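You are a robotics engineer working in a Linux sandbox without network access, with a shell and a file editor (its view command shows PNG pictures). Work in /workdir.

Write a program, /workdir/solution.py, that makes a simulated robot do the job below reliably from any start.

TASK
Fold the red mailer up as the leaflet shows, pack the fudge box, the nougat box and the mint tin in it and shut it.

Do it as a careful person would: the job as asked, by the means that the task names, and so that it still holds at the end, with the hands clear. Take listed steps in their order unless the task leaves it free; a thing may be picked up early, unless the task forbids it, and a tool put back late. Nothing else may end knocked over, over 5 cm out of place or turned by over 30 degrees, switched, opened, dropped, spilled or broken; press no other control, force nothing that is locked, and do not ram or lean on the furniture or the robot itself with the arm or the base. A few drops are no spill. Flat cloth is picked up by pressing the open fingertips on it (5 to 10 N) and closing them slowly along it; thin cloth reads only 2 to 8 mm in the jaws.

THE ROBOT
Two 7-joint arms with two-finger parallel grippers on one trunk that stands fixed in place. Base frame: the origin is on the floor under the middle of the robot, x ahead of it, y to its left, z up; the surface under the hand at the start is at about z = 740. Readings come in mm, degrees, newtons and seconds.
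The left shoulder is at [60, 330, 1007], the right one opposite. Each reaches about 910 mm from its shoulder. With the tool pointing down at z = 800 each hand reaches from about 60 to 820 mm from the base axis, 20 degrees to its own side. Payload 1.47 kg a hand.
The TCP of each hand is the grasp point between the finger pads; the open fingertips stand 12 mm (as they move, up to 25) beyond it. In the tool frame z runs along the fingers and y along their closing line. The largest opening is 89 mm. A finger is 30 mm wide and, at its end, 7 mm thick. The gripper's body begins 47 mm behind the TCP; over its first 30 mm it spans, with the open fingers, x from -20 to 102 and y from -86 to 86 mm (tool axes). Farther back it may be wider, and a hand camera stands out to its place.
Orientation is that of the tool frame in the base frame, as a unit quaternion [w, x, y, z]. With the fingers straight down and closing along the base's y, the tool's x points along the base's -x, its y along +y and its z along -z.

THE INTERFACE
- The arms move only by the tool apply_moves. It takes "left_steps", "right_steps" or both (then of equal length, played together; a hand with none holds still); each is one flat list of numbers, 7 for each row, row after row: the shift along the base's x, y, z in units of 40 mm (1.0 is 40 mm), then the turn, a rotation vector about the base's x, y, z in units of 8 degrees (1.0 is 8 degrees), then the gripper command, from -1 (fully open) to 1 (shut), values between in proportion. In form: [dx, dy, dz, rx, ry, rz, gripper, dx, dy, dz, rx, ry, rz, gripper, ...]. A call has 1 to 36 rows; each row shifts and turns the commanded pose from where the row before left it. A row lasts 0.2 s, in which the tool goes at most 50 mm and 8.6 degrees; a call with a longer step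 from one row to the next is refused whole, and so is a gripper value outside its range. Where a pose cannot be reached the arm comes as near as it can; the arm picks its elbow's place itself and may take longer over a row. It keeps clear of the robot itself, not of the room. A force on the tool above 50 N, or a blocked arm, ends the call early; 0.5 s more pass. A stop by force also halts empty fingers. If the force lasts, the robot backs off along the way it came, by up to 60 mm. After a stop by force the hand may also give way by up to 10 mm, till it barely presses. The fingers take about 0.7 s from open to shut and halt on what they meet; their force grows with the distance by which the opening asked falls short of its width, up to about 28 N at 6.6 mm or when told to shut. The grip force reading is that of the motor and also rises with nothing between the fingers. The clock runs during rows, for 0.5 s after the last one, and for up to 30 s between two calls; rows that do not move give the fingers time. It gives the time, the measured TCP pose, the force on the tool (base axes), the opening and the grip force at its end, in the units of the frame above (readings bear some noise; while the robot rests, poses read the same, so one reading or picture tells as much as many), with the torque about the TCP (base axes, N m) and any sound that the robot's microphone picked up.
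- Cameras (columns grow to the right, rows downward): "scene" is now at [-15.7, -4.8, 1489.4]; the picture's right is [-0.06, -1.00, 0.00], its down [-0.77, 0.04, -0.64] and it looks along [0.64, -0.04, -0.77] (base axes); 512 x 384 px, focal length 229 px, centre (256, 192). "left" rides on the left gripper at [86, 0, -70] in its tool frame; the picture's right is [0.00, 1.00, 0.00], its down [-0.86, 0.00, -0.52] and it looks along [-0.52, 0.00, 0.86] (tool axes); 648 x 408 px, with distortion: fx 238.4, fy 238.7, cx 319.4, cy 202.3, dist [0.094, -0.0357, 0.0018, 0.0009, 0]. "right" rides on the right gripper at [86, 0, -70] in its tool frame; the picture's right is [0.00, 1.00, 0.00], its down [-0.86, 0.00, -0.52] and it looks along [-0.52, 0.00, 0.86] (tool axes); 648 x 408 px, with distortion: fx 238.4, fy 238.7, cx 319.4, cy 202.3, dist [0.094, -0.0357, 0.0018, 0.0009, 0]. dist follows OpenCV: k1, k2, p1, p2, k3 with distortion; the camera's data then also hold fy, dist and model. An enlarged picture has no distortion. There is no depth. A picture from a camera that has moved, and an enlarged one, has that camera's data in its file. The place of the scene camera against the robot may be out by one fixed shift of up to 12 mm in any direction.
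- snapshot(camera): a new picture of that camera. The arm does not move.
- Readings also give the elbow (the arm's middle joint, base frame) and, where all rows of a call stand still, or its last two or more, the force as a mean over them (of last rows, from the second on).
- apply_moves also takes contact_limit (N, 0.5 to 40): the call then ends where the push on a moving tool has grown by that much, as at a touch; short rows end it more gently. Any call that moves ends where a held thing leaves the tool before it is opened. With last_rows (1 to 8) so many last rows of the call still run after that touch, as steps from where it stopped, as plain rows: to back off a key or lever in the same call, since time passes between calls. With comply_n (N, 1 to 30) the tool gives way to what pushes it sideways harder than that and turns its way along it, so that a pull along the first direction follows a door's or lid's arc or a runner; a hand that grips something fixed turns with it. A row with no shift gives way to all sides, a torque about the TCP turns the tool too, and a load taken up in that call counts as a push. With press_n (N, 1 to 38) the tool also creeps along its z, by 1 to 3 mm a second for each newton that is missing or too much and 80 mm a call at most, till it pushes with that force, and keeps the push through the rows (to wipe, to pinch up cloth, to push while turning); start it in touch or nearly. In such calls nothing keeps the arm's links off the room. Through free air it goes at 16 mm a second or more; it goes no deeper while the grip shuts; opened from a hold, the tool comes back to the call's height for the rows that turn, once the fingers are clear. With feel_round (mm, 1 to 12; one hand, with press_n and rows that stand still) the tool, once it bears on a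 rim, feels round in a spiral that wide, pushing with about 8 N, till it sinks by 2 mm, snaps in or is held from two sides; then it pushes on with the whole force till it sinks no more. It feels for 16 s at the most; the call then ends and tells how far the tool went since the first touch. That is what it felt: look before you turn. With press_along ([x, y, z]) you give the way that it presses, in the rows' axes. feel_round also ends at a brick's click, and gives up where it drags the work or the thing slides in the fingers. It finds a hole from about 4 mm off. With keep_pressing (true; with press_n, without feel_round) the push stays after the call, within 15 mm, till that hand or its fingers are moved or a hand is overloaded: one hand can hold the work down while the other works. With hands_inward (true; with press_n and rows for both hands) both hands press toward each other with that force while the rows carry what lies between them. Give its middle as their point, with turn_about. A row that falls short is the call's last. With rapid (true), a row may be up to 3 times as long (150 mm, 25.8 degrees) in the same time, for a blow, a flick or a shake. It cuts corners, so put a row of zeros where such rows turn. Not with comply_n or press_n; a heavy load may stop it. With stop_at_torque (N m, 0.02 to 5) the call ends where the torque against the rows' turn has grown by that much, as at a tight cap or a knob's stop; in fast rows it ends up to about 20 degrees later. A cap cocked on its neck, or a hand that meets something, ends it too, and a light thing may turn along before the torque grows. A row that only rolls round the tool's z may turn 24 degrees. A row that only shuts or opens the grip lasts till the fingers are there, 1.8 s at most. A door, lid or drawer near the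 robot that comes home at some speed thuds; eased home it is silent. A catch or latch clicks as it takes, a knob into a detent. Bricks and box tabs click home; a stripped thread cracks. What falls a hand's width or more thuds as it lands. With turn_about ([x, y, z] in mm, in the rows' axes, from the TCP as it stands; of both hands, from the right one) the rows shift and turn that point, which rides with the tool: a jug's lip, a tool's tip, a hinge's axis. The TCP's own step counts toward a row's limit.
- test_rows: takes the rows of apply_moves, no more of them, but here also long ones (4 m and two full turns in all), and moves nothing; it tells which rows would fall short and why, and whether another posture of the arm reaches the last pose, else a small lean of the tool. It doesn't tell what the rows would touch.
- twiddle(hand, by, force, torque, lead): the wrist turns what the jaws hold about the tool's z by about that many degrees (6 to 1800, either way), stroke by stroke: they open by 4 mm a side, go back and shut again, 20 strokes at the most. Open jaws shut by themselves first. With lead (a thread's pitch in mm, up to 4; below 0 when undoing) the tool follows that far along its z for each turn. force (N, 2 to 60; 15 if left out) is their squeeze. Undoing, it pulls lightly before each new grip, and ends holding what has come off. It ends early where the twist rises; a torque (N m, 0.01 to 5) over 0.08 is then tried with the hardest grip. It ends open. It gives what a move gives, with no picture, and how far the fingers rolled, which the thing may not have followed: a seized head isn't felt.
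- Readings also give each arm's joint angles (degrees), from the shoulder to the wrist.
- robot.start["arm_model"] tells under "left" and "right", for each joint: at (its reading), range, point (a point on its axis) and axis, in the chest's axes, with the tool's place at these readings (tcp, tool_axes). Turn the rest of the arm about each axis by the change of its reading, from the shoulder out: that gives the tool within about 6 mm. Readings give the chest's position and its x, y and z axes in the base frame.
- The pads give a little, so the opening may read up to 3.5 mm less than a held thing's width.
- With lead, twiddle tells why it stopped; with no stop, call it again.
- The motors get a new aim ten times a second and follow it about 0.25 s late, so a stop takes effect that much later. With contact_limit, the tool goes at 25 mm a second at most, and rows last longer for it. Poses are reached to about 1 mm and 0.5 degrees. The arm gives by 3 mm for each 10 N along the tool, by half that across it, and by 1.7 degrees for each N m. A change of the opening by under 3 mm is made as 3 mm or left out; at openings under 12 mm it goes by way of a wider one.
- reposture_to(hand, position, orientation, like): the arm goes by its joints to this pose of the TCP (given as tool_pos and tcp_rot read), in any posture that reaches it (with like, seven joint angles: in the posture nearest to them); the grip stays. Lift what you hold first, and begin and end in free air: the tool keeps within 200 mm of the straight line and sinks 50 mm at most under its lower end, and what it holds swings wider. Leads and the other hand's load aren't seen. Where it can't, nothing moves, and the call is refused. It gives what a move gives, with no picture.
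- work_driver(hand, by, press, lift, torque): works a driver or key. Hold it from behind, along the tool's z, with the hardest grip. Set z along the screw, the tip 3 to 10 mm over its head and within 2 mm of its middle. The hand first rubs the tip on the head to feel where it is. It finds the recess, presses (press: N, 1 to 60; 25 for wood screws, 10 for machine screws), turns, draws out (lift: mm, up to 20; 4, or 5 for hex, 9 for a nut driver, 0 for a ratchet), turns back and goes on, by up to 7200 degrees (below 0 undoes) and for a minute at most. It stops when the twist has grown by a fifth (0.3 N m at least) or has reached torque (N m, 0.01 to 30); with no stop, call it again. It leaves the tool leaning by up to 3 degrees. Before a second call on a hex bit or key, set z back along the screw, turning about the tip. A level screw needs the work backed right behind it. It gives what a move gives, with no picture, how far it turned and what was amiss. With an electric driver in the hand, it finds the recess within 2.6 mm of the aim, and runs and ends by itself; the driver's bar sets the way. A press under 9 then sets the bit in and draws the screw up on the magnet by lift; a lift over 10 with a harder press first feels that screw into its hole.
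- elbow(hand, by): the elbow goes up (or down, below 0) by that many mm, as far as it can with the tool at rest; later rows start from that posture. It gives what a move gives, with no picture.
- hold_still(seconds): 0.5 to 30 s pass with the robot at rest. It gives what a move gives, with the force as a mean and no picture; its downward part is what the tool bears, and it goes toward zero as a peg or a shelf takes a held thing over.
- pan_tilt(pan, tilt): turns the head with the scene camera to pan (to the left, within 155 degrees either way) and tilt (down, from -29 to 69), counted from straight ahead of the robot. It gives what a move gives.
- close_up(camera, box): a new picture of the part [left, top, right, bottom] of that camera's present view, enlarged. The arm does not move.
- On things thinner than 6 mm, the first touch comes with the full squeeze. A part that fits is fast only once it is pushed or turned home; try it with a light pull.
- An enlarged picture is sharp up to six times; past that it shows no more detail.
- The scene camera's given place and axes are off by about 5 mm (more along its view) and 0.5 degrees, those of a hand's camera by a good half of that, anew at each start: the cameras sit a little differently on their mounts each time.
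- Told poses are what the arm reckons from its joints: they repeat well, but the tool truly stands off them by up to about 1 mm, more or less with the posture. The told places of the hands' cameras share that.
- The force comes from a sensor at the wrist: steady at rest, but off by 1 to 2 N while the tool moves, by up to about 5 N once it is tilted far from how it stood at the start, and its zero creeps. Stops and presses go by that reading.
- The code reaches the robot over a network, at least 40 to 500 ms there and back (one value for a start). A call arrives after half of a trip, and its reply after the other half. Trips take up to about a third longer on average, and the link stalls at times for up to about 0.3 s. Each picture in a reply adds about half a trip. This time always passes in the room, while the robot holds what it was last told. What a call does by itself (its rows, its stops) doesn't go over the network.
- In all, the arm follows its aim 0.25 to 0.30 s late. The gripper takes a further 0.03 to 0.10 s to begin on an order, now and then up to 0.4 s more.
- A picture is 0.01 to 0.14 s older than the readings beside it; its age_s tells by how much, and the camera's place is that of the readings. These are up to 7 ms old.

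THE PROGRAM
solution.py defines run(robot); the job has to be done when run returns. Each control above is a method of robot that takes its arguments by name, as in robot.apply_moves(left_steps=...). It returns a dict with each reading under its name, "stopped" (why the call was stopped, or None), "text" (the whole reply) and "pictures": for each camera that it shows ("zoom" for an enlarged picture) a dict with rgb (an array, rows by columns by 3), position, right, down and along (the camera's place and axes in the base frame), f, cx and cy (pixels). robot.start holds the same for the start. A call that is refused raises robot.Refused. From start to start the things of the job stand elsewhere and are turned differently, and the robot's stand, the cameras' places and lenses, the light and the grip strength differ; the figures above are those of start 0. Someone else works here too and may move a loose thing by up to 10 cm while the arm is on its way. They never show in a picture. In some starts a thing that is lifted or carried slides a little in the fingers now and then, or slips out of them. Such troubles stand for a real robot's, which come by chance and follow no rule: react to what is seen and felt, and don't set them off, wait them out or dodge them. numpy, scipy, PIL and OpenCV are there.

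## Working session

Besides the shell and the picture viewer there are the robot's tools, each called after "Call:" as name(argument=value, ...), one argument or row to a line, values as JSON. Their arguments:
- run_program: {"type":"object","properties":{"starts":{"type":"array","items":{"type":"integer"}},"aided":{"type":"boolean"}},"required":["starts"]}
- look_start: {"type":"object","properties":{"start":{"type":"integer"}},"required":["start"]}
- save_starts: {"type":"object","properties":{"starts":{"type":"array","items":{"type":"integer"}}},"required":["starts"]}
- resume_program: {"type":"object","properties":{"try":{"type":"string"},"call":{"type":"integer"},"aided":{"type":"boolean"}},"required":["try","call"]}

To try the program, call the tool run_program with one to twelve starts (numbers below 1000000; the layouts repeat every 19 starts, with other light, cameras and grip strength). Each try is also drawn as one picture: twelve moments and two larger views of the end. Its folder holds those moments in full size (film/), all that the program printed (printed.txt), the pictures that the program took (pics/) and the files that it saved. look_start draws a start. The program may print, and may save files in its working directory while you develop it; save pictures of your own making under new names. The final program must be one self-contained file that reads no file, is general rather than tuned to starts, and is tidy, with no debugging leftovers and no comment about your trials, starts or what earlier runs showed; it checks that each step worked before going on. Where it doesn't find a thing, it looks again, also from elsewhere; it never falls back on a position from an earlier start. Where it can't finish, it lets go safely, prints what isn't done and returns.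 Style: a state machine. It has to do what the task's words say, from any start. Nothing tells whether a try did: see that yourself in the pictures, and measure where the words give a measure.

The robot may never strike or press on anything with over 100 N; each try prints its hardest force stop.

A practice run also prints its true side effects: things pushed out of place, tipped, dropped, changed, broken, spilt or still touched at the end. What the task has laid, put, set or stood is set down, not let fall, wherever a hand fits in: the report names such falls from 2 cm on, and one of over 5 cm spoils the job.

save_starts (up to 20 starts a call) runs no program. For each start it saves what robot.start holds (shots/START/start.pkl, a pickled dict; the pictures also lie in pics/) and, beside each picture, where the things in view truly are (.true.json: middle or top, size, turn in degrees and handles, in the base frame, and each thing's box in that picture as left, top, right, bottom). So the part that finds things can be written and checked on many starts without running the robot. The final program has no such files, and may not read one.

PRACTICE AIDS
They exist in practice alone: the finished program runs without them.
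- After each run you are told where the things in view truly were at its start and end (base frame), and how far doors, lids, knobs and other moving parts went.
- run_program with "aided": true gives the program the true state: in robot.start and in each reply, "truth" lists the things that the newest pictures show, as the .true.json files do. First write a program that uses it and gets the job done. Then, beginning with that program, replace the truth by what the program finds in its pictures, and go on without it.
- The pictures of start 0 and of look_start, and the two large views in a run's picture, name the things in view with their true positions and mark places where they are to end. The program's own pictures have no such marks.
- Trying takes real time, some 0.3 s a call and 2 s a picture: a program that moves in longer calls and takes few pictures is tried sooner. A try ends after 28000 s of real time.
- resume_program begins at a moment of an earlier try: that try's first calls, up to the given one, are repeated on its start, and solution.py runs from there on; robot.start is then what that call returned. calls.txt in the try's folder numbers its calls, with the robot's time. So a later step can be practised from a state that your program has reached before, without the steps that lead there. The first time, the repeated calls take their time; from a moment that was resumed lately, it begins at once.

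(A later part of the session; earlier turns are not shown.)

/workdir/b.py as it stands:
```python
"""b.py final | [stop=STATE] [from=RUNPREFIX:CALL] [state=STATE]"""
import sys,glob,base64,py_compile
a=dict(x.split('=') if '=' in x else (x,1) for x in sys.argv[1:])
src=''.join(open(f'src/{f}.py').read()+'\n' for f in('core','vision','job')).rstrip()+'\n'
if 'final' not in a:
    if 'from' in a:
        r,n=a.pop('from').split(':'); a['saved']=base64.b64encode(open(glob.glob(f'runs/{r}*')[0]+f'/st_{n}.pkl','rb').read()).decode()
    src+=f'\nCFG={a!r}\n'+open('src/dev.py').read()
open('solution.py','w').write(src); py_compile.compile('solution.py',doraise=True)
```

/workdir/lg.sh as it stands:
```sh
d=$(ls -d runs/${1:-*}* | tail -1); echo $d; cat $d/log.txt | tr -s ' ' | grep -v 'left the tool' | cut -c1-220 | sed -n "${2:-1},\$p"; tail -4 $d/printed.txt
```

```bash
cd /workdir && wc src/*.py && ls
```

```text
   214    991   8965 src/core.py
   142    557   8121 src/dev.py
   719   4167  36604 src/job.py
   636   3779  33022 src/job_v1.py
   280   1653  14320 src/mech_old.py
   280   1653  14320 src/mech_old2.py
   304   2009  15487 src/vision.py
  2575  14809 130839 total
__pycache__
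b.py
clr.py
dev.py
e.py
e1.py
fake.py
last.sh
lay.py
lg.sh
lib0.py
mont.py
mv.py
off.py
pics
post.py
runs
rv.py
shots
sim.py
solution.py
src
start0
summ.py
t1.py
t2.py
t3.py
t4.py
t5.py
ti.py
vis.py
```

```bash
cd /workdir && sed -n 290,425p src/job.py
```

```text
        least = max([y for y in sides if y < here], default=here - 258) + 258
        most = min([y for y in sides if y > here], default=here + 258) - 258
        self.bench = Frame(edge.out((INSET, np.clip(0, least, most) if least < most else (least + most) / 2, 0)), edge.axes)
        return "align"

    def feel_edge(self, hand, frame):
        self.go(self.arms.other(hand), LOOK.moved((50, 0, 0)), frame)
        for x in (-190, -230, -270):
            above = Pose((x, 100, 25), tool(-90), 0)
            self.go(hand, [above.moved((0, 0, 60)), above.moved((0, 0, -15))], frame)
            if not self.go(hand, above.moved((0, 0, -39)), frame, step=3, touch=4):
                touched = self.go(hand, above.moved((110, 0, -39)), frame, step=1.5, touch=4)
                tip = self.arms.tip(hand, frame)
                self.go(hand, [Pose(tip + (-10, 0, z), above.axes, 0) for z in (0, 100)], frame)
                if touched:
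                    return tip + (14, 0, 0)
                break
        raise Trouble("the table's edge is not to be felt")

    def align(self):
        """Slide the flat blank to the bench, with a hand on each side wall."""
        press = Pose((0, 112, CARD), tool(0), 0)
        for _ in range(5):
            self.look()
            box = self.box
            shift, turn = self.bench.origin - box.origin, self.bench.yaw - box.yaw
            if np.all(np.abs(shift @ self.bench.axes) < (3.5, 8, 5)) and abs(turn) < 1.5:
                return "raise_front_wall"
            goal = Frame(box.origin + 1.1 * shift * (1, 1, 0), rot("z", box.yaw + 1.1 * turn))
            self.both(press.moved((0, 0, 70)), box)
            self.both(press.moved((0, 0, 8)), box)
            self.both(press.moved((0, 0, -4)), box, step=3)
            self.both(press.moved((0, 0, -4)), goal, step=8, turn=2.5)
            self.both(press.moved((0, 0, 40)), goal, step=10)
            self.mailer.update(x=self.bench.origin[0], y=self.bench.origin[1], yaw=self.bench.yaw)
        raise Trouble("the blank doesn't stay at the table's edge")

    # -- states: folding

    def raise_front_wall(self):
        holder, lifter = self.near_and_far()
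        self.look("front wall")
        first = max(0.0, self.mailer["front wall"] - 8)
        if first == 0 and np.linalg.norm(self.bench.into(self.box.origin)[:2]) > 12:
            return "align"
        hold, start = Pose((17, -5, CARD), tool(-90, 25, 35), 0, (-15, -4, 0)), under_front_wall(first)
        above = Pose((-100, 50, 130), tool(-90), start.opening)
        self.arms.move(self.box, {holder: [hold.moved((0, 80, 110)), hold.moved((0, 0, 20))],
                                  lifter: [above, start.moved((-20, 0, 30))]})
        self.press(holder, hold, (-4, 0, -9))
        self.go(lifter, [start.moved((-20, 0, 0)), start.moved((-4, 0, 0))], step=8)
        self.go(lifter, [under_front_wall(a) for a in (10, 20, 35, 55, 75, 95, 115, 128, 138) if a > first], step=5)
        self.arms.wait(8)
        self.go(lifter, [under_front_wall(a) for a in (120, 100, 80, 65)] + [under_front_wall(65).moved(draw=50)], step=10)
        self.go(holder, hold.moved((0, 0, 30)), step=10)
        self.arms.move(self.box, {holder: hold.moved((0, 80, 110)), lifter: above})
        self.mailer["front wall"] = 79.0
        self.look("front wall")
        self.expect("front wall", 66, 100)
        return "raise_back_wall"

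    def raise_back_wall(self):
        lifter, holder = self.near_and_far()
        self.look("front wall", "back wall")
        first = max(9.0, self.mailer["back wall"] - 8)
        start = behind_flap(first)
        if first > 9:
            self.go(lifter, [start.moved((0, 110, 30)), start.moved((0, 60, 0)), start], step=15)
        else:
            self.tip_onto(holder, lifter, start)
        floor = Pose((-2, 10, CARD), tool(-90, 0, 15), 0, (-15, 0, 0))
        side = Pose((0, 170, CARD), tool(-90, 0, 35), 50, (-15, 0, 0))
        if first < 30:
            self.go(holder, floor.moved((0, 25, 75)))
            self.press(holder, floor, (0, 0, -6))
            self.go(lifter, [behind_flap(a) for a in [*np.arange(first + 6, 81, 5), *range(75, 34, -5)]], step=16)
            self.go(holder, [floor.moved((0, 5, 20)), floor.moved((0, 80, 40))])
        self.press(holder, side, (0, -3, -7))
        self.go(lifter, [behind_flap(a) for a in np.linspace(max(first, 35), 134, 21)], step=16)
        self.go(lifter, [behind_flap(130, 100), behind_flap(128, 62)], step=8)
        for depth in (5, 9, 13, 16):
            self.go(lifter, behind_flap(128, 62).moved((-2, 0, -depth)), step=2)
            self.arms.wait(1)
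        self.arms.wait(20)
        self.go(lifter, [behind_flap(124, 62), behind_flap(124, 176)], step=10)
        self.go(lifter, [behind_flap(a) for a in range(120, 69, -5)] + [behind_flap(70).moved((0, 110, 0))], step=16)
        self.go(holder, side.moved((0, 0, 40)), step=10)
        self.mailer["back wall"] = 81.0
        self.look("front wall", "back wall", "lid")
        self.expect("back wall", 68, 100)
        return "make_room"

    def tip_onto(self, holder, lifter, peg):
        """Rock the blank over the table's edge, so that the flap lifts and the other hand gets under it."""
        self.take_hold(holder, 0)
        brink = Frame(self.bench.out((21 - INSET, 0, 0)), self.bench.axes)
        self.arms.move(brink, {holder: handle(85, 0), lifter: peg.moved((0, 60, 60))}, step=15)
        self.go(holder, handle(90, 0), brink.turned("y", -13, (-21, 0, 0)), turn=3)
        self.go(lifter, [peg.moved((0, 40, 8)), peg], brink, step=15)
        self.go(holder, handle(85, 0), brink, turn=3)
        self.held_at = Frame(self.bench.out((np.interp(self.bench.origin[0], (450, 550), (4, -10)), 0, 0)), self.bench.axes)
        self.arms.move(self.held_at, {holder: handle(85, 0), lifter: peg}, step=10)
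        self.mailer.update(x=self.held_at.origin[0], y=self.held_at.origin[1], yaw=self.held_at.yaw)
        self.let_go()

    def make_room(self):
        """Slide the mailer away from the robot, if it is too near for the arms to reach it from the sides."""
        distance = 445 + abs(self.bench.origin[1]) / 4
        if self.mailer["x"] < distance - 15:
            _, hand = self.near_and_far()
            self.take_hold(hand, 0)
            self.held_at = Frame(self.bench.out((distance - self.bench.origin[0], 0, 0)), self.bench.axes)
            self.go(hand, handle(90, 0), self.held_at, step=10)
            self.mailer.update(x=self.held_at.origin[0], y=self.held_at.origin[1], yaw=self.held_at.yaw)
            self.let_go()
        return "fold_left_ears"

    def fold_left_ears(self):
        self.fold_ears(self.left)
        return "fold_right_ears"

    def fold_right_ears(self):
        self.fold_ears(self.right)
        return "right_back_wall"

    def fold_ears(self, hand):
        self.take_hold(self.arms.other(hand))
        ears = [f"{hand.name} front ear", f"{hand.name} back ear"]
        self.look("back wall")
        for back, ear in enumerate(ears):
            if self.mailer.get(ear, 0) < 60:
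                wall, far = (np.clip(self.mailer["back wall"], 70, 80), 150) if back else (90, 140)
                start = behind_ear(back, wall, -40, 38)
                self.go(hand, [start.moved((0, 60, 25)), start])
                self.go(hand, [behind_ear(back, wall, a) for a in range(-10, far + 1, 10)], step=6)
                self.arms.wait(6)
```

```bash
cd /workdir && cat src/vision.py && bash lg.sh 044_start5
```

```text
# ---------------------------------------------------------------- shapes

CARD = 2.5
HALF_X, HALF_Y, WALL, LID, FLAP = 46.5, 88.0, 58.0, 89.5, 53.0


def band(near, far, half):
    return [(-half, near), (half, near), (half, far), (-half, far)]


def across(half_outline):
    """An outline from its left half."""
    return half_outline + [(x, -y) for x, y in reversed(half_outline)]


def arc(x, y, radius, start, end):
    return [(x + radius * cos(a), y + radius * sin(a)) for a in np.linspace(start, end, 6)]


def blank_panels():
    """name: (parent, a point of its crease, the way it lies from there, outline), in the flat blank's frame:
    origin under the floor's middle, X toward the lid, Y to the left."""
    ear = [(49.5, 85), (102, 85), (102, 102), (87, 127.5), (49.5, 127.5)]
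    wing = [(188.5, 77), (172, 126), (144, 126), (133, 119), (123, 110), (115, 99), (110, 88), (107, 77)]
    panels = {
        "floor": (None, (0, 0), (1, 0), band(-HALF_Y, HALF_Y, HALF_X)),
        "front wall": ("floor", (-HALF_X, 0), (-1, 0),
                       across([(-HALF_X, 85.3), (-104.5, 85.3)] + arc(-104.5, 0, 10, 90, 15))),
        "back wall": ("floor", (HALF_X, 0), (1, 0), across([(HALF_X, 85.3), (104.5, 85.3)])),
        "lid": ("back wall", (104.5, 0), (1, 0), across([(104.5, 77.5), (194, 77.5)])),
        "flap": ("lid", (194, 0), (1, 0), across([(194, 72.5)] + arc(226, 51.5, 21, 90, 0))),
    }
    for side, sign in (("left", 1), ("right", -1)):
        for name, parent, crease, outline in (
                ("front ear", "front wall", 85, [(-x, y) for x, y in ear]),
                ("back ear", "back wall", 85, ear),
                ("outer wall", "floor", HALF_Y, band(HALF_Y, 146.5, 48)),
                ("wall top", side + " outer wall", 146.5, band(146.5, 153, 44)),
                ("inner wall", side + " wall top", 153, [(-44, 153), (44, 153), (41, 209.5), (-41, 209.5)]),
                ("wing", "lid", 77, wing)):
            panels[f"{side} {name}"] = (parent, (0, sign * crease), (0, sign), [(x, sign * y) for x, y in outline])
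    return panels


PANELS = blank_panels()


def placed(state):
    return Frame((state["x"], state["y"], state["z"]), rot("z", state["yaw"]))


def anticlockwise(outline):
    outline = np.array(outline, float)
    return outline if cv2.contourArea(outline.astype(np.float32), True) > 0 else outline[::-1]


def mailer_faces(state):
    """Both faces of each panel, with the creases at the state's angles, in the base frame."""
    frames, faces = {None: placed(state)}, []
    for name, (parent, crease, (x, y), outline) in PANELS.items():
        frames[name] = frames[parent].turned((y, -x, 0), state.get(name, 0.0), (*crease, CARD / 2))
        flat = np.pad(anticlockwise(outline), ((0, 0), (0, 1)))
        faces += [frames[name].out(flat + (0, 0, CARD)), frames[name].out(flat[::-1])]
    return faces


def block_faces(size, frame):
    """The faces of a block that stands on the frame's origin."""
    foot = np.pad(np.array(band(-size[1] / 2, size[1] / 2, size[0] / 2)), ((0, 0), (0, 1)))
    top = foot + (0, 0, size[2])
    sides = [np.array([foot[k - 1], foot[k], top[k], top[k - 1]]) for k in range(4)]
    return [frame.out(face) for face in [top, foot[::-1]] + sides]


# ---------------------------------------------------------------- seeing

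# A tint weighs red, green and blue so that the sum is positive on that colour alone.
RED, GREEN, BLUE = (1.0, -2.45, 0.8), (-0.7, 1.0, -0.42), (-0.3, -0.6, 1.0)
MOUNT = ("shift right", "shift down", "shift along", "turn right", "turn down", "turn along")


class View:
    def __init__(self, camera, picture):
        self.camera = camera
        self.rgb = cv2.GaussianBlur(np.asarray(picture["rgb"], np.float32) + 3, (0, 0), 0.7)
        self.position = np.array(picture["position"], float)
        self.axes = np.array([picture["right"], picture["down"], picture["along"]], float).T
        self.focal = np.array([picture["f"], picture.get("fy", picture["f"])], float)
        self.centre = np.array([picture["cx"], picture["cy"]], float) - 0.5
        self.distortion = picture.get("dist", np.zeros(5))

    def project(self, points, state):
        """Pixels of base-frame points, with the camera set on its mount as the state has it."""
        mount = np.array([state.get((self.camera, name), 0.0) for name in MOUNT])
        axes = self.axes @ Rotation.from_rotvec(np.radians(mount[3:])).as_matrix()
        local = (points - self.position - self.axes @ mount[:3]) @ axes
        depth = np.maximum(local[..., 2], 1.0)
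        x, y = local[..., 0] / depth, local[..., 1] / depth
        k1, k2, p1, p2, k3 = self.distortion
        r2 = np.minimum(x * x + y * y, 2.8)
        radial = 1 + r2 * (k1 + r2 * (k2 + r2 * k3))
        bent = [x * radial + 2 * p1 * x * y + p2 * (r2 + 2 * x * x), y * radial + 2 * p2 * x * y + p1 * (r2 + 2 * y * y)]
        return np.clip(np.stack(bent, -1) * self.focal + self.centre, -5000, 5000)

    def level(self, tint):
        return self.rgb @ np.array(tint, np.float32)


def sample(image, pixels):
    """The image at a table of pixels; NaN outside it."""
    pixels = pixels.astype(np.float32)
    return cv2.remap(image.astype(np.float32), pixels[..., 0], pixels[..., 1], cv2.INTER_LINEAR,
                     borderMode=cv2.BORDER_CONSTANT, borderValue=(np.nan,) * 3)


def rim_weights(faces, spacing=5.0):
    """Points round the faces as a mix of their corners, and each point's face."""
    total, rows, owners, first = sum(map(len, faces)), [], [], 0
    for index, face in enumerate(faces):
        for k in range(len(face)):
            count = max(1, round(np.linalg.norm(face[k] - face[k - 1]) / spacing))
            part = (np.arange(count) + 0.5) / count
            mix = np.zeros((count, total))
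            mix[:, first + (k - 1) % len(face)], mix[:, first + k] = 1 - part, part
            rows.append(mix)
            owners += [index] * count
        first += len(face)
    return np.vstack(rows), np.array(owners)


def covering(view, pixels, owners):
    """1 where the faces with these rim pixels lie in the picture."""
    covered = np.zeros(view.rgb.shape[:2], np.float32)
    for index in np.unique(owners):
        cv2.fillPoly(covered, [np.round(pixels[owners == index] * 8).astype(np.int32)], 1, shift=3)
    return covered


def outline(view, state, faces, mix, owners):
    """Which rim points lie on the shape's outline in this view: their indices, pixels and outward normals."""
    corners = np.vstack(faces)
    pixels = view.project(mix @ corners, state)
    starts = np.cumsum([0] + [len(face) for face in faces])
    edges = np.vstack([np.roll(face, -1, 0) - face for face in faces])
    leaving = np.argmax((mix > 0) & (mix[:, np.concatenate(
        [np.roll(np.arange(a, b), -1) for a, b in zip(starts, starts[1:])])] > 0), 1)
    tangent = view.project(mix @ corners + 0.01 * edges[leaving], state) - pixels
    normals = tangent[:, ::-1] * (-1, 1) / (np.linalg.norm(tangent, axis=1, keepdims=True) + 1e-9)
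    facing = np.array([cv2.contourArea(pixels[owners == k].astype(np.float32), True) < 0 for k in range(len(faces))])[owners]
    beyond = sample(covering(view, pixels, owners), pixels[:, None] + normals[:, None] * np.array([[2.0], [3.5]]))
    chosen = np.flatnonzero(facing & (beyond.max(1) < 0.3))
    return chosen, pixels[chosen], normals[chosen]


def edge_offsets(view, tint, pixels, normals, reach):
    """How far along each normal the tint ends; NaN where it doesn't within reach."""
    steps = np.arange(-reach - 2.5, reach + 2.6, 0.5)
    line = pixels[:, None] + normals[:, None] * steps[:, None]
    level = sample(view.level(tint), line)
    drop = np.nan_to_num(level[:, 4:-6] - level[:, 6:-4])
    where = steps[5:-5]
    ends = (level[:, 1:-9] > 0) & (level[:, 9:-1] < 0)
    best = np.argmax(np.where(ends, drop / (1 + (where / reach) ** 2), -1), 1)
    rows = np.arange(len(pixels))
    before, peak, after = (drop[rows, np.clip(best + k, 0, len(where) - 1)] for k in (-1, 0, 1))
    fine = np.clip(0.25 * (after - before) / np.maximum(2 * peak - before - after, 1e-6), -0.5, 0.5)
    return np.where(ends[rows, best] & (peak > 0), where[best] + fine, np.nan)


def fit(views, shape, tint, guess, spread, reaches=(14, 10, 7, 5, 3, 3)):
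    """Fit shape(state) to the outline of the tinted area. Only the entries in `spread` change.

    Returns the state and the share of its outline that the pictures confirm.
    """
    names, widths = list(spread), np.array(list(spread.values()), float)
    mix, owners = rim_weights(shape(guess))

    def state_at(values):
        return {**guess, **{name: guess.get(name, 0.0) + change for name, change in zip(names, values * widths)}}

    values, share = np.zeros(len(names)), 0.0
    for reach in reaches:
        state = state_at(values)
        faces, matches, total = shape(state), [], 0
        for view in views:
            chosen, pixels, normals = outline(view, state, faces, mix, owners)
            if len(chosen):
                offsets = edge_offsets(view, tint, pixels, normals, reach)
                found = np.isfinite(offsets)
                total += len(chosen)
                matches.append((view, mix[chosen[found]], normals[found],
                                (pixels * normals).sum(1)[found] + offsets[found]))
        if sum(len(match[1]) for match in matches) < 12:
            return guess, 0.0

        def misses(at):
            trial = state_at(at)
            corners = np.vstack(shape(trial))
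            return np.concatenate([(view.project(rows @ corners, trial) * normals).sum(1) - target
                                   for view, rows, normals, target in matches])

        miss = misses(values)
        slopes = np.array([misses(values + 0.01 * unit) - miss for unit in np.eye(len(names))]).T / 0.01
        step = np.zeros(len(names))
        for _ in range(6):
            weights = 0.5 / (1 + ((miss + slopes @ step) / (0.3 * reach)) ** 2) ** 2
            step = -np.linalg.solve(slopes.T @ (slopes * weights[:, None]) + np.eye(len(names)),
                                    slopes.T @ (weights * miss) + values)
        values = values + step
        share = np.sum(np.abs(miss + slopes @ step) < 1.5) / total
    return state_at(values), share


def scan(views, fields, state, inside, rims, reach, step, yaws):
    """Slide points (in the state's frame) over the fields, round the state's place.

    Returns the state where the mean inside most exceeds that along every rim, and by how much. A rim is
    given at several heights, and its lowest reading counts.
    """
    shifts = np.stack(np.meshgrid(*(np.arange(-r, r + 1, step) for r in reach), [0.0]), -1).reshape(-1, 1, 3)
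    best = (-np.inf, state)
    for yaw in yaws:
        def mean(layers, merge):
            seen = [sample(field, view.project(places + shifts, state)) for view, field in zip(views, fields)
                    for places in placed({**state, "yaw": yaw}).out(layers)]
            return np.nan_to_num(merge.reduce(seen)).mean(1)

        scores = mean([inside], np.fmax) - np.max([mean(rim, np.fmin) for rim in rims] or [0], 0)
        k = int(np.argmax(scores))
        if scores[k] > best[0]:
            best = (scores[k], {**state, "x": state["x"] + shifts[k, 0, 0], "y": state["y"] + shifts[k, 0, 1], "yaw": yaw})
    return best[1], best[0]


def search_mailer(views, state, reach, turn):
    """Where the mailer, folded as in the state, lies wholly on red."""
    faces = mailer_faces({**state, "x": 0, "y": 0, "z": 0, "yaw": 0})[::2]
    mix, owners = rim_weights(faces, 40.0)
    points = 0.8 * mix @ np.vstack(faces) + 0.2 * np.array([faces[k].mean(0) for k in owners])
    fields = [cv2.GaussianBlur((view.level(RED) > 0).astype(np.float32), (0, 0), 1) for view in views]
    state, _ = scan(views, fields, state, points, [], reach, 14, state["yaw"] + np.arange(-turn, turn + 1, 8))
    return scan(views, fields, state, points, [], (16, 16), 4, state["yaw"] + np.arange(-8, 9, 2))


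def likeliest_angle(views, state, crease, angles):
    """The angle of that crease at which the mailer's shape best covers the red in the pictures."""
    costs, reds = [], [view.level(RED) > 0 for view in views]
    for angle in angles:
        faces, cost = mailer_faces({**state, crease: angle}), 0.0
        mix, owners = rim_weights(faces, 15.0)
        for view, red in zip(views, reds):
            covered = covering(view, view.project(mix @ np.vstack(faces), state), owners)
            cost += 0.5 * np.sum(covered[~red]) - np.sum(covered[red])
        costs.append(cost + 2.5 * abs(angle - state.get(crease, 0.0)))
    return float(angles[int(np.argmin(costs))])


class Item:
    """A thing to pack; its tint is None if it is cream, which is merely paler than the wood."""

    def __init__(self, name, size, tint, slot):
        self.name, self.size, self.tint, self.slot = name, size, tint, slot
        self.state = None
        length, width, height = size
        self.inside = np.array([(x, y, height) for x in np.linspace(-1, 1, 5) * (length / 2 - 5)
                                for y in np.linspace(-1, 1, 3) * (width / 2 - 5)])
        steps = np.linspace(-0.4, 0.4, 4)
        self.rims = [[[(sign * (length / 2 + 8), k * width, z) for k in steps] for z in (0, height)] for sign in (1, -1)]
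        self.rims += [[[(k * length, sign * (width / 2 + 8), z) for k in steps] for z in (0, height)] for sign in (1, -1)]

    def field(self, view):
        """About 1 higher on this item's colour than on what may surround it."""
        if self.tint:
            return np.clip(0.5 + 25 * view.level(self.tint) / view.rgb.sum(2), 0, 1)
        paleness = np.log(view.rgb[..., 2] / view.rgb[..., 0])
        other = (view.level(GREEN) > 0) | (paleness > -0.2) | (view.rgb.sum(2) < 150)
        other = cv2.dilate(other.astype(np.uint8), np.ones((3, 3))) > 0
        wood = np.median(paleness[~other & (view.level(RED) < 0)])
        return np.where(other, 0, np.maximum(paleness - wood, -0.1) / 0.25)

    def search(self, views, around, reach):
        """Find the item within `reach` of the state `around`, which also gives the height that it stands at."""
        found = []
        for view in views:
            field = [cv2.GaussianBlur(self.field(view), (0, 0), 1)]
            state, _ = scan([view], field, around, self.inside, self.rims, reach, 7, np.arange(-90, 90, 12))
            state, score = scan([view], field, state, self.inside, self.rims, (8, 8), 2, state["yaw"] + np.arange(-9, 10, 3))
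            if score > 0.25:
                state, share = fit([view], lambda at: block_faces(self.size, placed(at)), self.contrast(view, state, placed(state)),
                                   state, {"x": 4, "y": 4, "yaw": 6}, (6, 4, 3, 3))
                found += [(min(score, 0.8) * share, state)] if share > (0.3 if self.tint else 0.5) else []
        if found:
            self.state = max(found, key=lambda entry: entry[0])[1]
        return bool(found)

    def contrast(self, view, state, frame):
        """The tint that tells the item, standing on that frame, from what surrounds it."""
        def colour(points):
            seen = sample(view.rgb, view.project(frame.out(points), state)[None])[0]
            middle = np.nanmedian(seen / np.linalg.norm(seen, axis=1, keepdims=True), 0)
            return middle / np.linalg.norm(middle)

        return colour(self.inside) - colour(np.reshape(self.rims, (-1, 3)))
runs/044_start5
== #0 survey t=0
#12 item fudge box True (580,-344,-88) err(0.5,-0.9,-0.3) z=750.0 tilt=0
#12 item mint tin True (698,-334,-83) err(-2.3,1.0,1.5) z=749.0 tilt=0
#12 item nougat box True (679,316,78) err(1.5,3.6,-1.1) z=749.0 tilt=0
== #15 find_edge t=21
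== #27 align t=62
#30 look (590,-35,-4.4) sh=0.97 err(-1.0,0.4,-0.4) | 0.1s
#39 look (545,-0,-0.7) sh=0.98 err(-0.6,0.5,0.3) | 0.1s
== #39 raise_front_wall t=82
#42 look (546,-0,-0.7) sh=0.98 err(-0.5,0.7,0.3) fw=1/0 | 0.2s
#45 press right [-1.8 4. 14.9] z -0.4
#55 look (545,-1,-0.7) sh=0.95 err(-0.6,0.2,0.3) fw=79/79 | 0.3s
== #55 raise_back_wall t=117
#58 look (545,-1,-0.7) sh=0.95 err(-0.9,0.3,0.3) fw=79/79 bw=0 | 0.3s
#61 look (545,-1,-0.8) sh=0.95 err(-1.0,0.4,0.2) fw=78/79 | 0.2s
#76 press left [-2.6 3.7 12. ] z 0.8
#80 press left [-3.7 4.5 17.2] z 0.6
#88 look (528,2,-0.0) sh=0.91 err(-0.7,0.0,-0.0) fw=78 bw=80 lid=3 | 0.4s
== #88 make_room t=197
== #88 fold_left_ears t=197
#91 look (528,2,-0.0) sh=0.90 err(-0.7,0.0,-0.0) fw=79 | 0.3s
#97 look (527,2,-0.5) sh=0.82 err(-1.3,0.1,-0.5) bw=78/79 | 0.2s
#111 look (526,2,-0.5) sh=0.84 err(-1.9,-0.2,-0.5) bw=67/68 lfe=85/88 lbe=89/85 | 0.4s
== #111 fold_right_ears t=243
#117 look (526,2,-0.4) sh=0.90 err(-0.6,-0.1,-0.4) fw=78 | lbe~89/85 0.3s
#123 look (526,2,-0.5) sh=0.82 err(0.1,0.9,0.5) bw=68/69 | lbe~89/85 0.2s
#137 look (525,2,-0.4) sh=0.84 err(-1.0,0.1,0.6) bw=64/65 rfe=84/89 rbe=88/85 | lbe~89/85 0.5s
== #137 right_back_wall t=295
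#139 look (525,2,-0.4) sh=0.79 err(-1.0,0.1,0.6) bw=64/65 | lbe~89/85 rfe~84/89 0.2s
#145 look (525,3,-0.4) sh=0.80 err(-1.0,0.6,0.6) bw=78/79 | lbe~89/85 rfe~84/89 0.3s
== #145 fold_right_side t=312
#147 look (525,2,-0.4) sh=0.84 err(-1.1,0.3,0.6) bw=77/79 row=1 rwt=-2 riw=-1 | lbe~89/85 rfe~84/89 0.4s
#162 press right [-0.3 -0.3 4.3] z -4.7
#166 look (526,3,-0.4) sh=0.69 err(-1.2,0.9,0.6) bw=75/77 row=39 | lbe~89/85 riw~90/64 0.2s
#166 FAIL Trouble('the right outer wall stands at 39 degrees')
== #171 fold_right_side t=363
#174 look (525,3,-0.8) sh=0.77 err(-0.6,1.2,0.2) fw=80 | rwt~90/38 riw~90/64 0.3s
#180 look (524,3,-0.6) sh=0.82 err(-0.9,1.1,0.4) bw=75/76 row=39 rwt=30 riw=72/64 | lbe~89/85 0.4s
#196 press right [ 0.3 -0.6 0.5] z -8.7
#196 FAIL Trouble('the fingers met nothing to press on')
== #203 fold_right_side t=422
#207 look (524,2,-0.8) sh=0.65 err(-0.7,-0.0,0.2) fw=78 | rbe~88/79 row~39/31 rwt~30/35 riw~72/60 0.2s
#213 look (524,3,-0.7) sh=0.83 err(-0.4,1.5,0.3) bw=72/73 row=31 rwt=22 riw=71/60 | lbe~89/85 0.5s
#228 press right [-0.3 -0.2 2.6] z -6.8
#228 FAIL Trouble('the fingers met nothing to press on')
END #235 t=481 fw=78 lbe=85 lfe=88 llw=0 lid=0 rbe=79 rfe=71 riw=65 rlw=-0 rwt=38 tf=1
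fold right side: the right outer wall stands at 39 degrees
fold right side: the fingers met nothing to press on
fold right side: the fingers met nothing to press on
Not done: fold right side and all that follows. The mailer is not shut.
```

```bash
cd /workdir && python3 b.py from=044_start5:55 spy=scene stop=fold_left_side && echo built
```

```text
built
```

Call:
resume_program(
  try="044_start5",
  call=55,
  aided=true,
)

```text
start 5: the program ran to its end; ended at 378 s after 141 calls; force stops 0; side effects: gift box front is still touched; picture: runs/045_start5/film.png
truly, at the start (base frame, mm): red mailer middle [591.0, -35.0, 741.0], turned -94.0 degrees; fudge box middle [580.0, -343.0, 750.0], turned -88.0 degrees; red mailer inside top [595.0, -35.0, 743.0], turned -94.0 degrees; nougat box middle [678.0, 312.0, 749.0], turned -101.0 degrees; mint tin middle [700.0, -335.0, 749.0], turned -85.0 degrees; red mailer left front ear middle [525.0, 76.0, 741.0], turned to -0.0 degrees (shut 90.0, open 0.0); red mailer left inner wall middle [605.0, 146.0, 741.0], turned to -0.0 degrees (shut 90.0, open 0.0); red mailer left wall top middle [603.0, 115.0, 741.0], turned to -0.0 degrees (shut 90.0, open 0.0); red mailer left outer wall middle [600.0, 82.0, 741.0], turned to -0.0 degrees (shut 90.0, open 0.0); red mailer right front ear middle [509.0, -134.0, 741.0], turned to -0.0 degrees (shut 90.0, open 0.0); red mailer front wall middle [516.0, -29.0, 741.0], turned to 0.0 degrees (shut 90.0, open 0.0); red mailer right inner wall middle [577.0, -216.0, 741.0], turned to -0.0 degrees (shut 90.0, open 0.0); red mailer right wall top middle [579.0, -184.0, 741.0], turned to -0.0 degrees (shut 90.0, open 0.0); red mailer right outer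 wall middle [582.0, -152.0, 741.0], turned to -0.0 degrees (shut 90.0, open 0.0); red mailer left back ear middle [673.0, 64.0, 741.0], turned to 0.0 degrees (shut 90.0, open 0.0); red mailer right back ear middle [656.0, -145.0, 741.0], turned to 0.0 degrees (shut 90.0, open 0.0)
truly, at the end (base frame, mm): red mailer middle [525.0, 1.0, 742.0], turned -91.0 degrees; red mailer inside top [529.0, 1.0, 743.0], turned -91.0 degrees; red mailer left front ear middle [500.0, 87.0, 769.0], turned to 88.3 degrees (shut 90.0, open 0.0); red mailer front wall middle [479.0, 2.0, 770.0], turned to 89.8 degrees (shut 90.0, open 0.0); red mailer left back ear middle [559.0, 88.0, 772.0], turned to 83.5 degrees (shut 90.0, open 0.0); red mailer left outer wall middle [527.0, 118.0, 742.0], turned to 0.8 degrees (shut 90.0, open 0.0); red mailer back wall middle [577.0, 0.0, 770.0], turned to 79.2 degrees (shut 90.0, open 0.0); red mailer left wall top middle [528.0, 151.0, 742.0], turned to 0.3 degrees (shut 90.0, open 0.0); red mailer left lid wing middle [592.0, 98.0, 842.0], turned to 0.1 degrees (shut 90.0, open 0.0); red mailer lid middle [591.0, 0.0, 843.0], turned to 0.7 degrees (shut 90.0, open 0.0); red mailer left inner wall middle [528.0, 182.0, 743.0], turned to 0.3 degrees (shut 90.0, open 0.0); red mailer right wall top middle [524.0, -84.0, 801.0], turned to 72.7 degrees (shut 90.0, open 0.0); red mailer right outer wall middle [524.0, -87.0, 771.0], turned to 89.8 degrees (shut 90.0, open 0.0); red mailer right back ear middle [556.0, -85.0, 772.0], turned to 89.4 degrees (shut 90.0, open 0.0); red mailer right lid wing middle [589.0, -98.0, 842.0], turned to 0.7 degrees (shut 90.0, open 0.0); red mailer tuck flap middle [603.0, 0.0, 912.0], turned to 1.3 degrees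 (shut 90.0, open 0.0)
truly, parts that move: red mailer left front ear turns from 90 (shut) to 0 (open) degrees: -0 at the start, -0.2 to 150.5 on the way, 88.3 at the end; red mailer left inner wall turns from 90 (shut) to 0 (open) degrees: -0 at the start, -0 to 0.3 on the way, 0.3 at the end; red mailer left wall top turns from 90 (shut) to 0 (open) degrees: -0 at the start, -0.3 to 0.3 on the way, 0.3 at the end; red mailer left outer wall turns from 90 (shut) to 0 (open) degrees: -0 at the start, -0.1 to 6.8 on the way, 0.8 at the end; red mailer right front ear turns from 90 (shut) to 0 (open) degrees: -0 at the start, -0.2 to 150.4 on the way, 89.4 at the end; red mailer front wall turns from 90 (shut) to 0 (open) degrees: 0 at the start, 0 to 134.2 on the way, 89.8 at the end; red mailer right inner wall turns from 90 (shut) to 0 (open) degrees: -0 at the start, -0 to 110.3 on the way, 106.3 at the end; red mailer right wall top turns from 90 (shut) to 0 (open) degrees: -0 at the start, -0 to 77 on the way, 72.7 at the end
```

```bash
cd /workdir && bash lg.sh 045_start5; ls runs/045_start5/pics | head -80
```

```text
runs/045_start5
== #55 raise_back_wall t=0
#58 look (545,-1,-0.8) sh=0.95 err(-0.8,0.2,0.2) fw=79/79 bw=0 | 0.5s
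#61 look (545,-1,-0.8) sh=0.95 err(-0.7,0.2,0.2) fw=79/79 | 0.4s
#65 grip left 0 2.9 25.0 [0.2 0. 0.2] bw=0 fw=79 lbe=0 lfe=-0 liw=-0 low=0 lwt=0 rfe=-0 riw=-0 row=0 rwt=0
#74 grip left 36 36.0 0.1 [ 0. 0.3 -0.1] bw=2 fw=79 lbe=0 lfe=-0 low=1 lwt=0 lid=1 rbe=0 rfe=-0 rlw=0 tf=-0
#78 press left [-3.1 3.5 12.4] z 0.7
#82 press left [-3.4 4.6 16.8] z 0.6
#87 held [-3.6 5. 17.4] [1.3 0.1 2.3] 51.1 0.0 bw=131 lbe=-1 lfe=-0 liw=0 llw=0 low=0 lwt=-0 rbe=0 rfe=-0 rlw=0 row=0
#90 held [-3.6 4.8 17.4] [1.4 0. 2.9] 51.1 0.0 bw=134 lbe=-1 lfe=-0 liw=0 llw=0 low=0 lwt=-0 rbe=-0 rfe=-0 rlw=0 row=0
#93 held [-3.6 5. 17.5] [ 1.5 -0.3 4.2] 51.1 0.0 bw=136 lbe=-2 lfe=-0 liw=0 llw=0 low=0 lwt=-0 rbe=-2 rfe=-0 rlw=0 row=0
#96 held [-3.4 4.7 17.2] [ 1.6 -0.2 5.7] 51.1 0.0 bw=138 lbe=-4 lfe=-0 liw=0 llw=0 low=0 lwt=-0 rbe=-4 rfe=-0 rlw=0 row=0
#98 held [-3.3 4.6 17.1] [ 1.8 -0.3 5.4] 51.1 0.0 bw=138 lbe=-4 lfe=-0 liw=0 llw=0 low=0 lwt=-0 rbe=-4 rfe=-0 rlw=0 row=0
#105 look (525,1,-0.9) sh=0.93 err(-0.6,0.1,0.1) fw=78 bw=80 lid=3 | 0.5s
== #105 make_room t=212
== #105 fold_left_ears t=212
#108 look (525,1,-0.9) sh=0.91 err(-0.5,0.2,0.1) fw=78 | 0.3s
#112 grip right 0 2.9 24.4 [0.5 0.4 0.2] bw=80 fw=78 lfe=-0 liw=0 llw=0 lid=1 rbe=-1 rfe=-0 riw=-0 rlw=1 row=0 rwt=0
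#115 look (524,1,-1.5) sh=0.76 err(-0.5,-0.2,-0.5) bw=78/79 | 0.2s
#119 held [0.9 1. 0.1] [-0.2 -0.2 0.2] 0.0 3.2 bw=78 fw=90 lbe=-1 lfe=150 liw=0 llw=0 low=0 lwt=-0 rbe=-1 rfe=-0 row=0 rwt=0
#125 held [-0.5 1.1 -0.3] [ 0.6 -0.9 0.3] 0.0 3.2 bw=66 fw=90 lbe=143 lfe=88 liw=0 llw=0 low=0 lwt=-0 rfe=-0 row=0 rwt=0
#131 look (524,0,-1.3) sh=0.84 err(-1.5,0.3,-0.3) bw=65/66 lfe=83/88 lbe=88/84 | 0.5s
== #131 fold_right_ears t=260
#134 grip right 36 36.0 0.0 [0.2 0.3 0.2] bw=67 fw=78 lbe=84 lfe=88 lid=1 rbe=-1 rfe=-0 riw=-0 rlw=1 row=0 rwt=0
#138 look (524,1,-0.9) sh=0.89 err(-0.8,-0.2,0.1) fw=77 | lfe~83/88 lbe~88/84 0.4s
#142 grip left 0 2.9 24.5 [-0.3 0.2 0.2] bw=67 fw=77 lbe=84 lfe=88 liw=0 llw=0 low=0 lwt=-0 lid=1 rfe=-0 riw=-0 rlw=1
#145 look (524,1,-0.9) sh=0.87 err(-0.6,-0.0,0.1) bw=66/67 | lfe~83/88 lbe~88/84 0.2s
#149 held [-1. 0.3 0.2] [ 1.5 -0.3 -0.1] 3.2 0.0 bw=68 fw=90 lbe=84 lfe=88 liw=0 low=0 lwt=-0 rbe=-1 rfe=150 riw=-0 rlw=1 row=0 rwt=0
#155 held [0.6 1.3 0.3] [ 0. -0.2 -0.1] 3.2 0.0 bw=65 fw=90 lbe=84 lfe=88 low=0 lwt=-0 rbe=145 rfe=88 riw=-0 rlw=1 row=0 rwt=0
#161 look (524,1,-0.7) sh=0.86 err(-1.0,0.3,0.3) bw=63/65 rfe=84/88 rbe=87/85 | lfe~83/88 lbe~88/84 0.7s
== #161 right_back_wall t=315
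#163 look (524,1,-0.7) sh=0.86 err(-1.1,-0.2,0.3) bw=64/65 | lfe~83/88 lbe~88/84 rfe~84/88 0.4s
#167 held [-1.9 0.9 -0.4] [ 2.3 -0.1 0. ] 3.2 0.0 bw=93 fw=91 lbe=84 lfe=88 llw=0 low=0 lid=1 rbe=85 rfe=88 rlw=1 row=0 rwt=0
#170 look (524,1,-0.7) sh=0.82 err(-1.0,0.3,0.3) bw=78/80 | lfe~83/88 lbe~88/84 rfe~84/88 0.3s
== #170 fold_right_side t=332
#172 look (524,1,-0.6) sh=0.87 err(-0.5,0.3,0.4) bw=78/80 row=-0 rwt=-0 riw=-0 | lfe~83/88 lbe~88/84 rfe~84/88 0.6s
#182 grip right 0 9.2 20.4 [ 0.1 -2. 0.8] bw=79 fw=90 lbe=84 lfe=88 llw=0 low=1 rbe=90 rfe=90 riw=110 rlw=1 row=90 rwt=70
#185 grip right 26 26.5 0.1 [0.1 0.5 0.1] bw=79 fw=90 lbe=84 lfe=88 low=1 lid=1 rbe=89 rfe=89 riw=109 rlw=1 row=90 rwt=70
#188 grip right 0 0.0 20.5 [0.3 0.4 0.1] bw=79 fw=90 lbe=84 lfe=88 low=1 rbe=89 rfe=89 riw=109 rlw=1 row=90 rwt=70
#191 press right [-5.8 4.3 19.9] z 1.1
#193 held [ 1. 2.4 -1.8] [-5.4 -4. 19.7] 2.9 0.0 bw=79 fw=90 lbe=84 lfe=88 low=1 rbe=91 rfe=91 riw=102 rlw=1 row=90 rwt=77
#196 look (525,2,-0.6) sh=0.81 err(-0.4,1.0,0.4) bw=78/79 row=87/90 | lfe~83/88 lbe~88/84 rwt~90/73 0.3s
END #196 t=377 bw=79 fw=90 lbe=84 lfe=88 liw=0 llw=0 low=1 lwt=0 lid=1 rbe=89 row=90 rwt=73
072_right.json
072_right.png
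074_left.json
074_left.png
075_right.json
075_right.png
078_left.json
078_left.png
079_right.json
079_right.png
084_left.json
084_left.png
094_left.json
094_left.png
110_scene.json
110_scene.png
113_scene.json
113_scene.png
116_scene.json
116_scene.png
119_scene.json
119_scene.png
122_scene.json
122_scene.png
129_left.json
129_left.png
130_right.json
130_right.png
132_left.json
132_left.png
133_right.json
133_right.png
137_right.json
137_right.png
140_left.json
140_left.png
145_scene.json
145_scene.png
152_scene.json
152_scene.png
156_left.json
156_left.png
158_left.json
158_left.png
161_right.json
161_right.png
165_left.json
165_left.png
166_right.json
166_right.png
170_left.json
170_left.png
173_right.json
173_right.png
178_scene.json
178_scene.png
185_scene.json
185_scene.png
189_right.json
189_right.png
191_right.json
191_right.png
193_right.json
193_right.png
198_scene.json
198_scene.png
201_right.json
201_right.png
203_right.json
203_right.png
214_right.json
214_right.png
217_right.json
217_right.png
220_right.json
220_right.png
226_scene.json
226_scene.png
229_right.json
229_right.png
```

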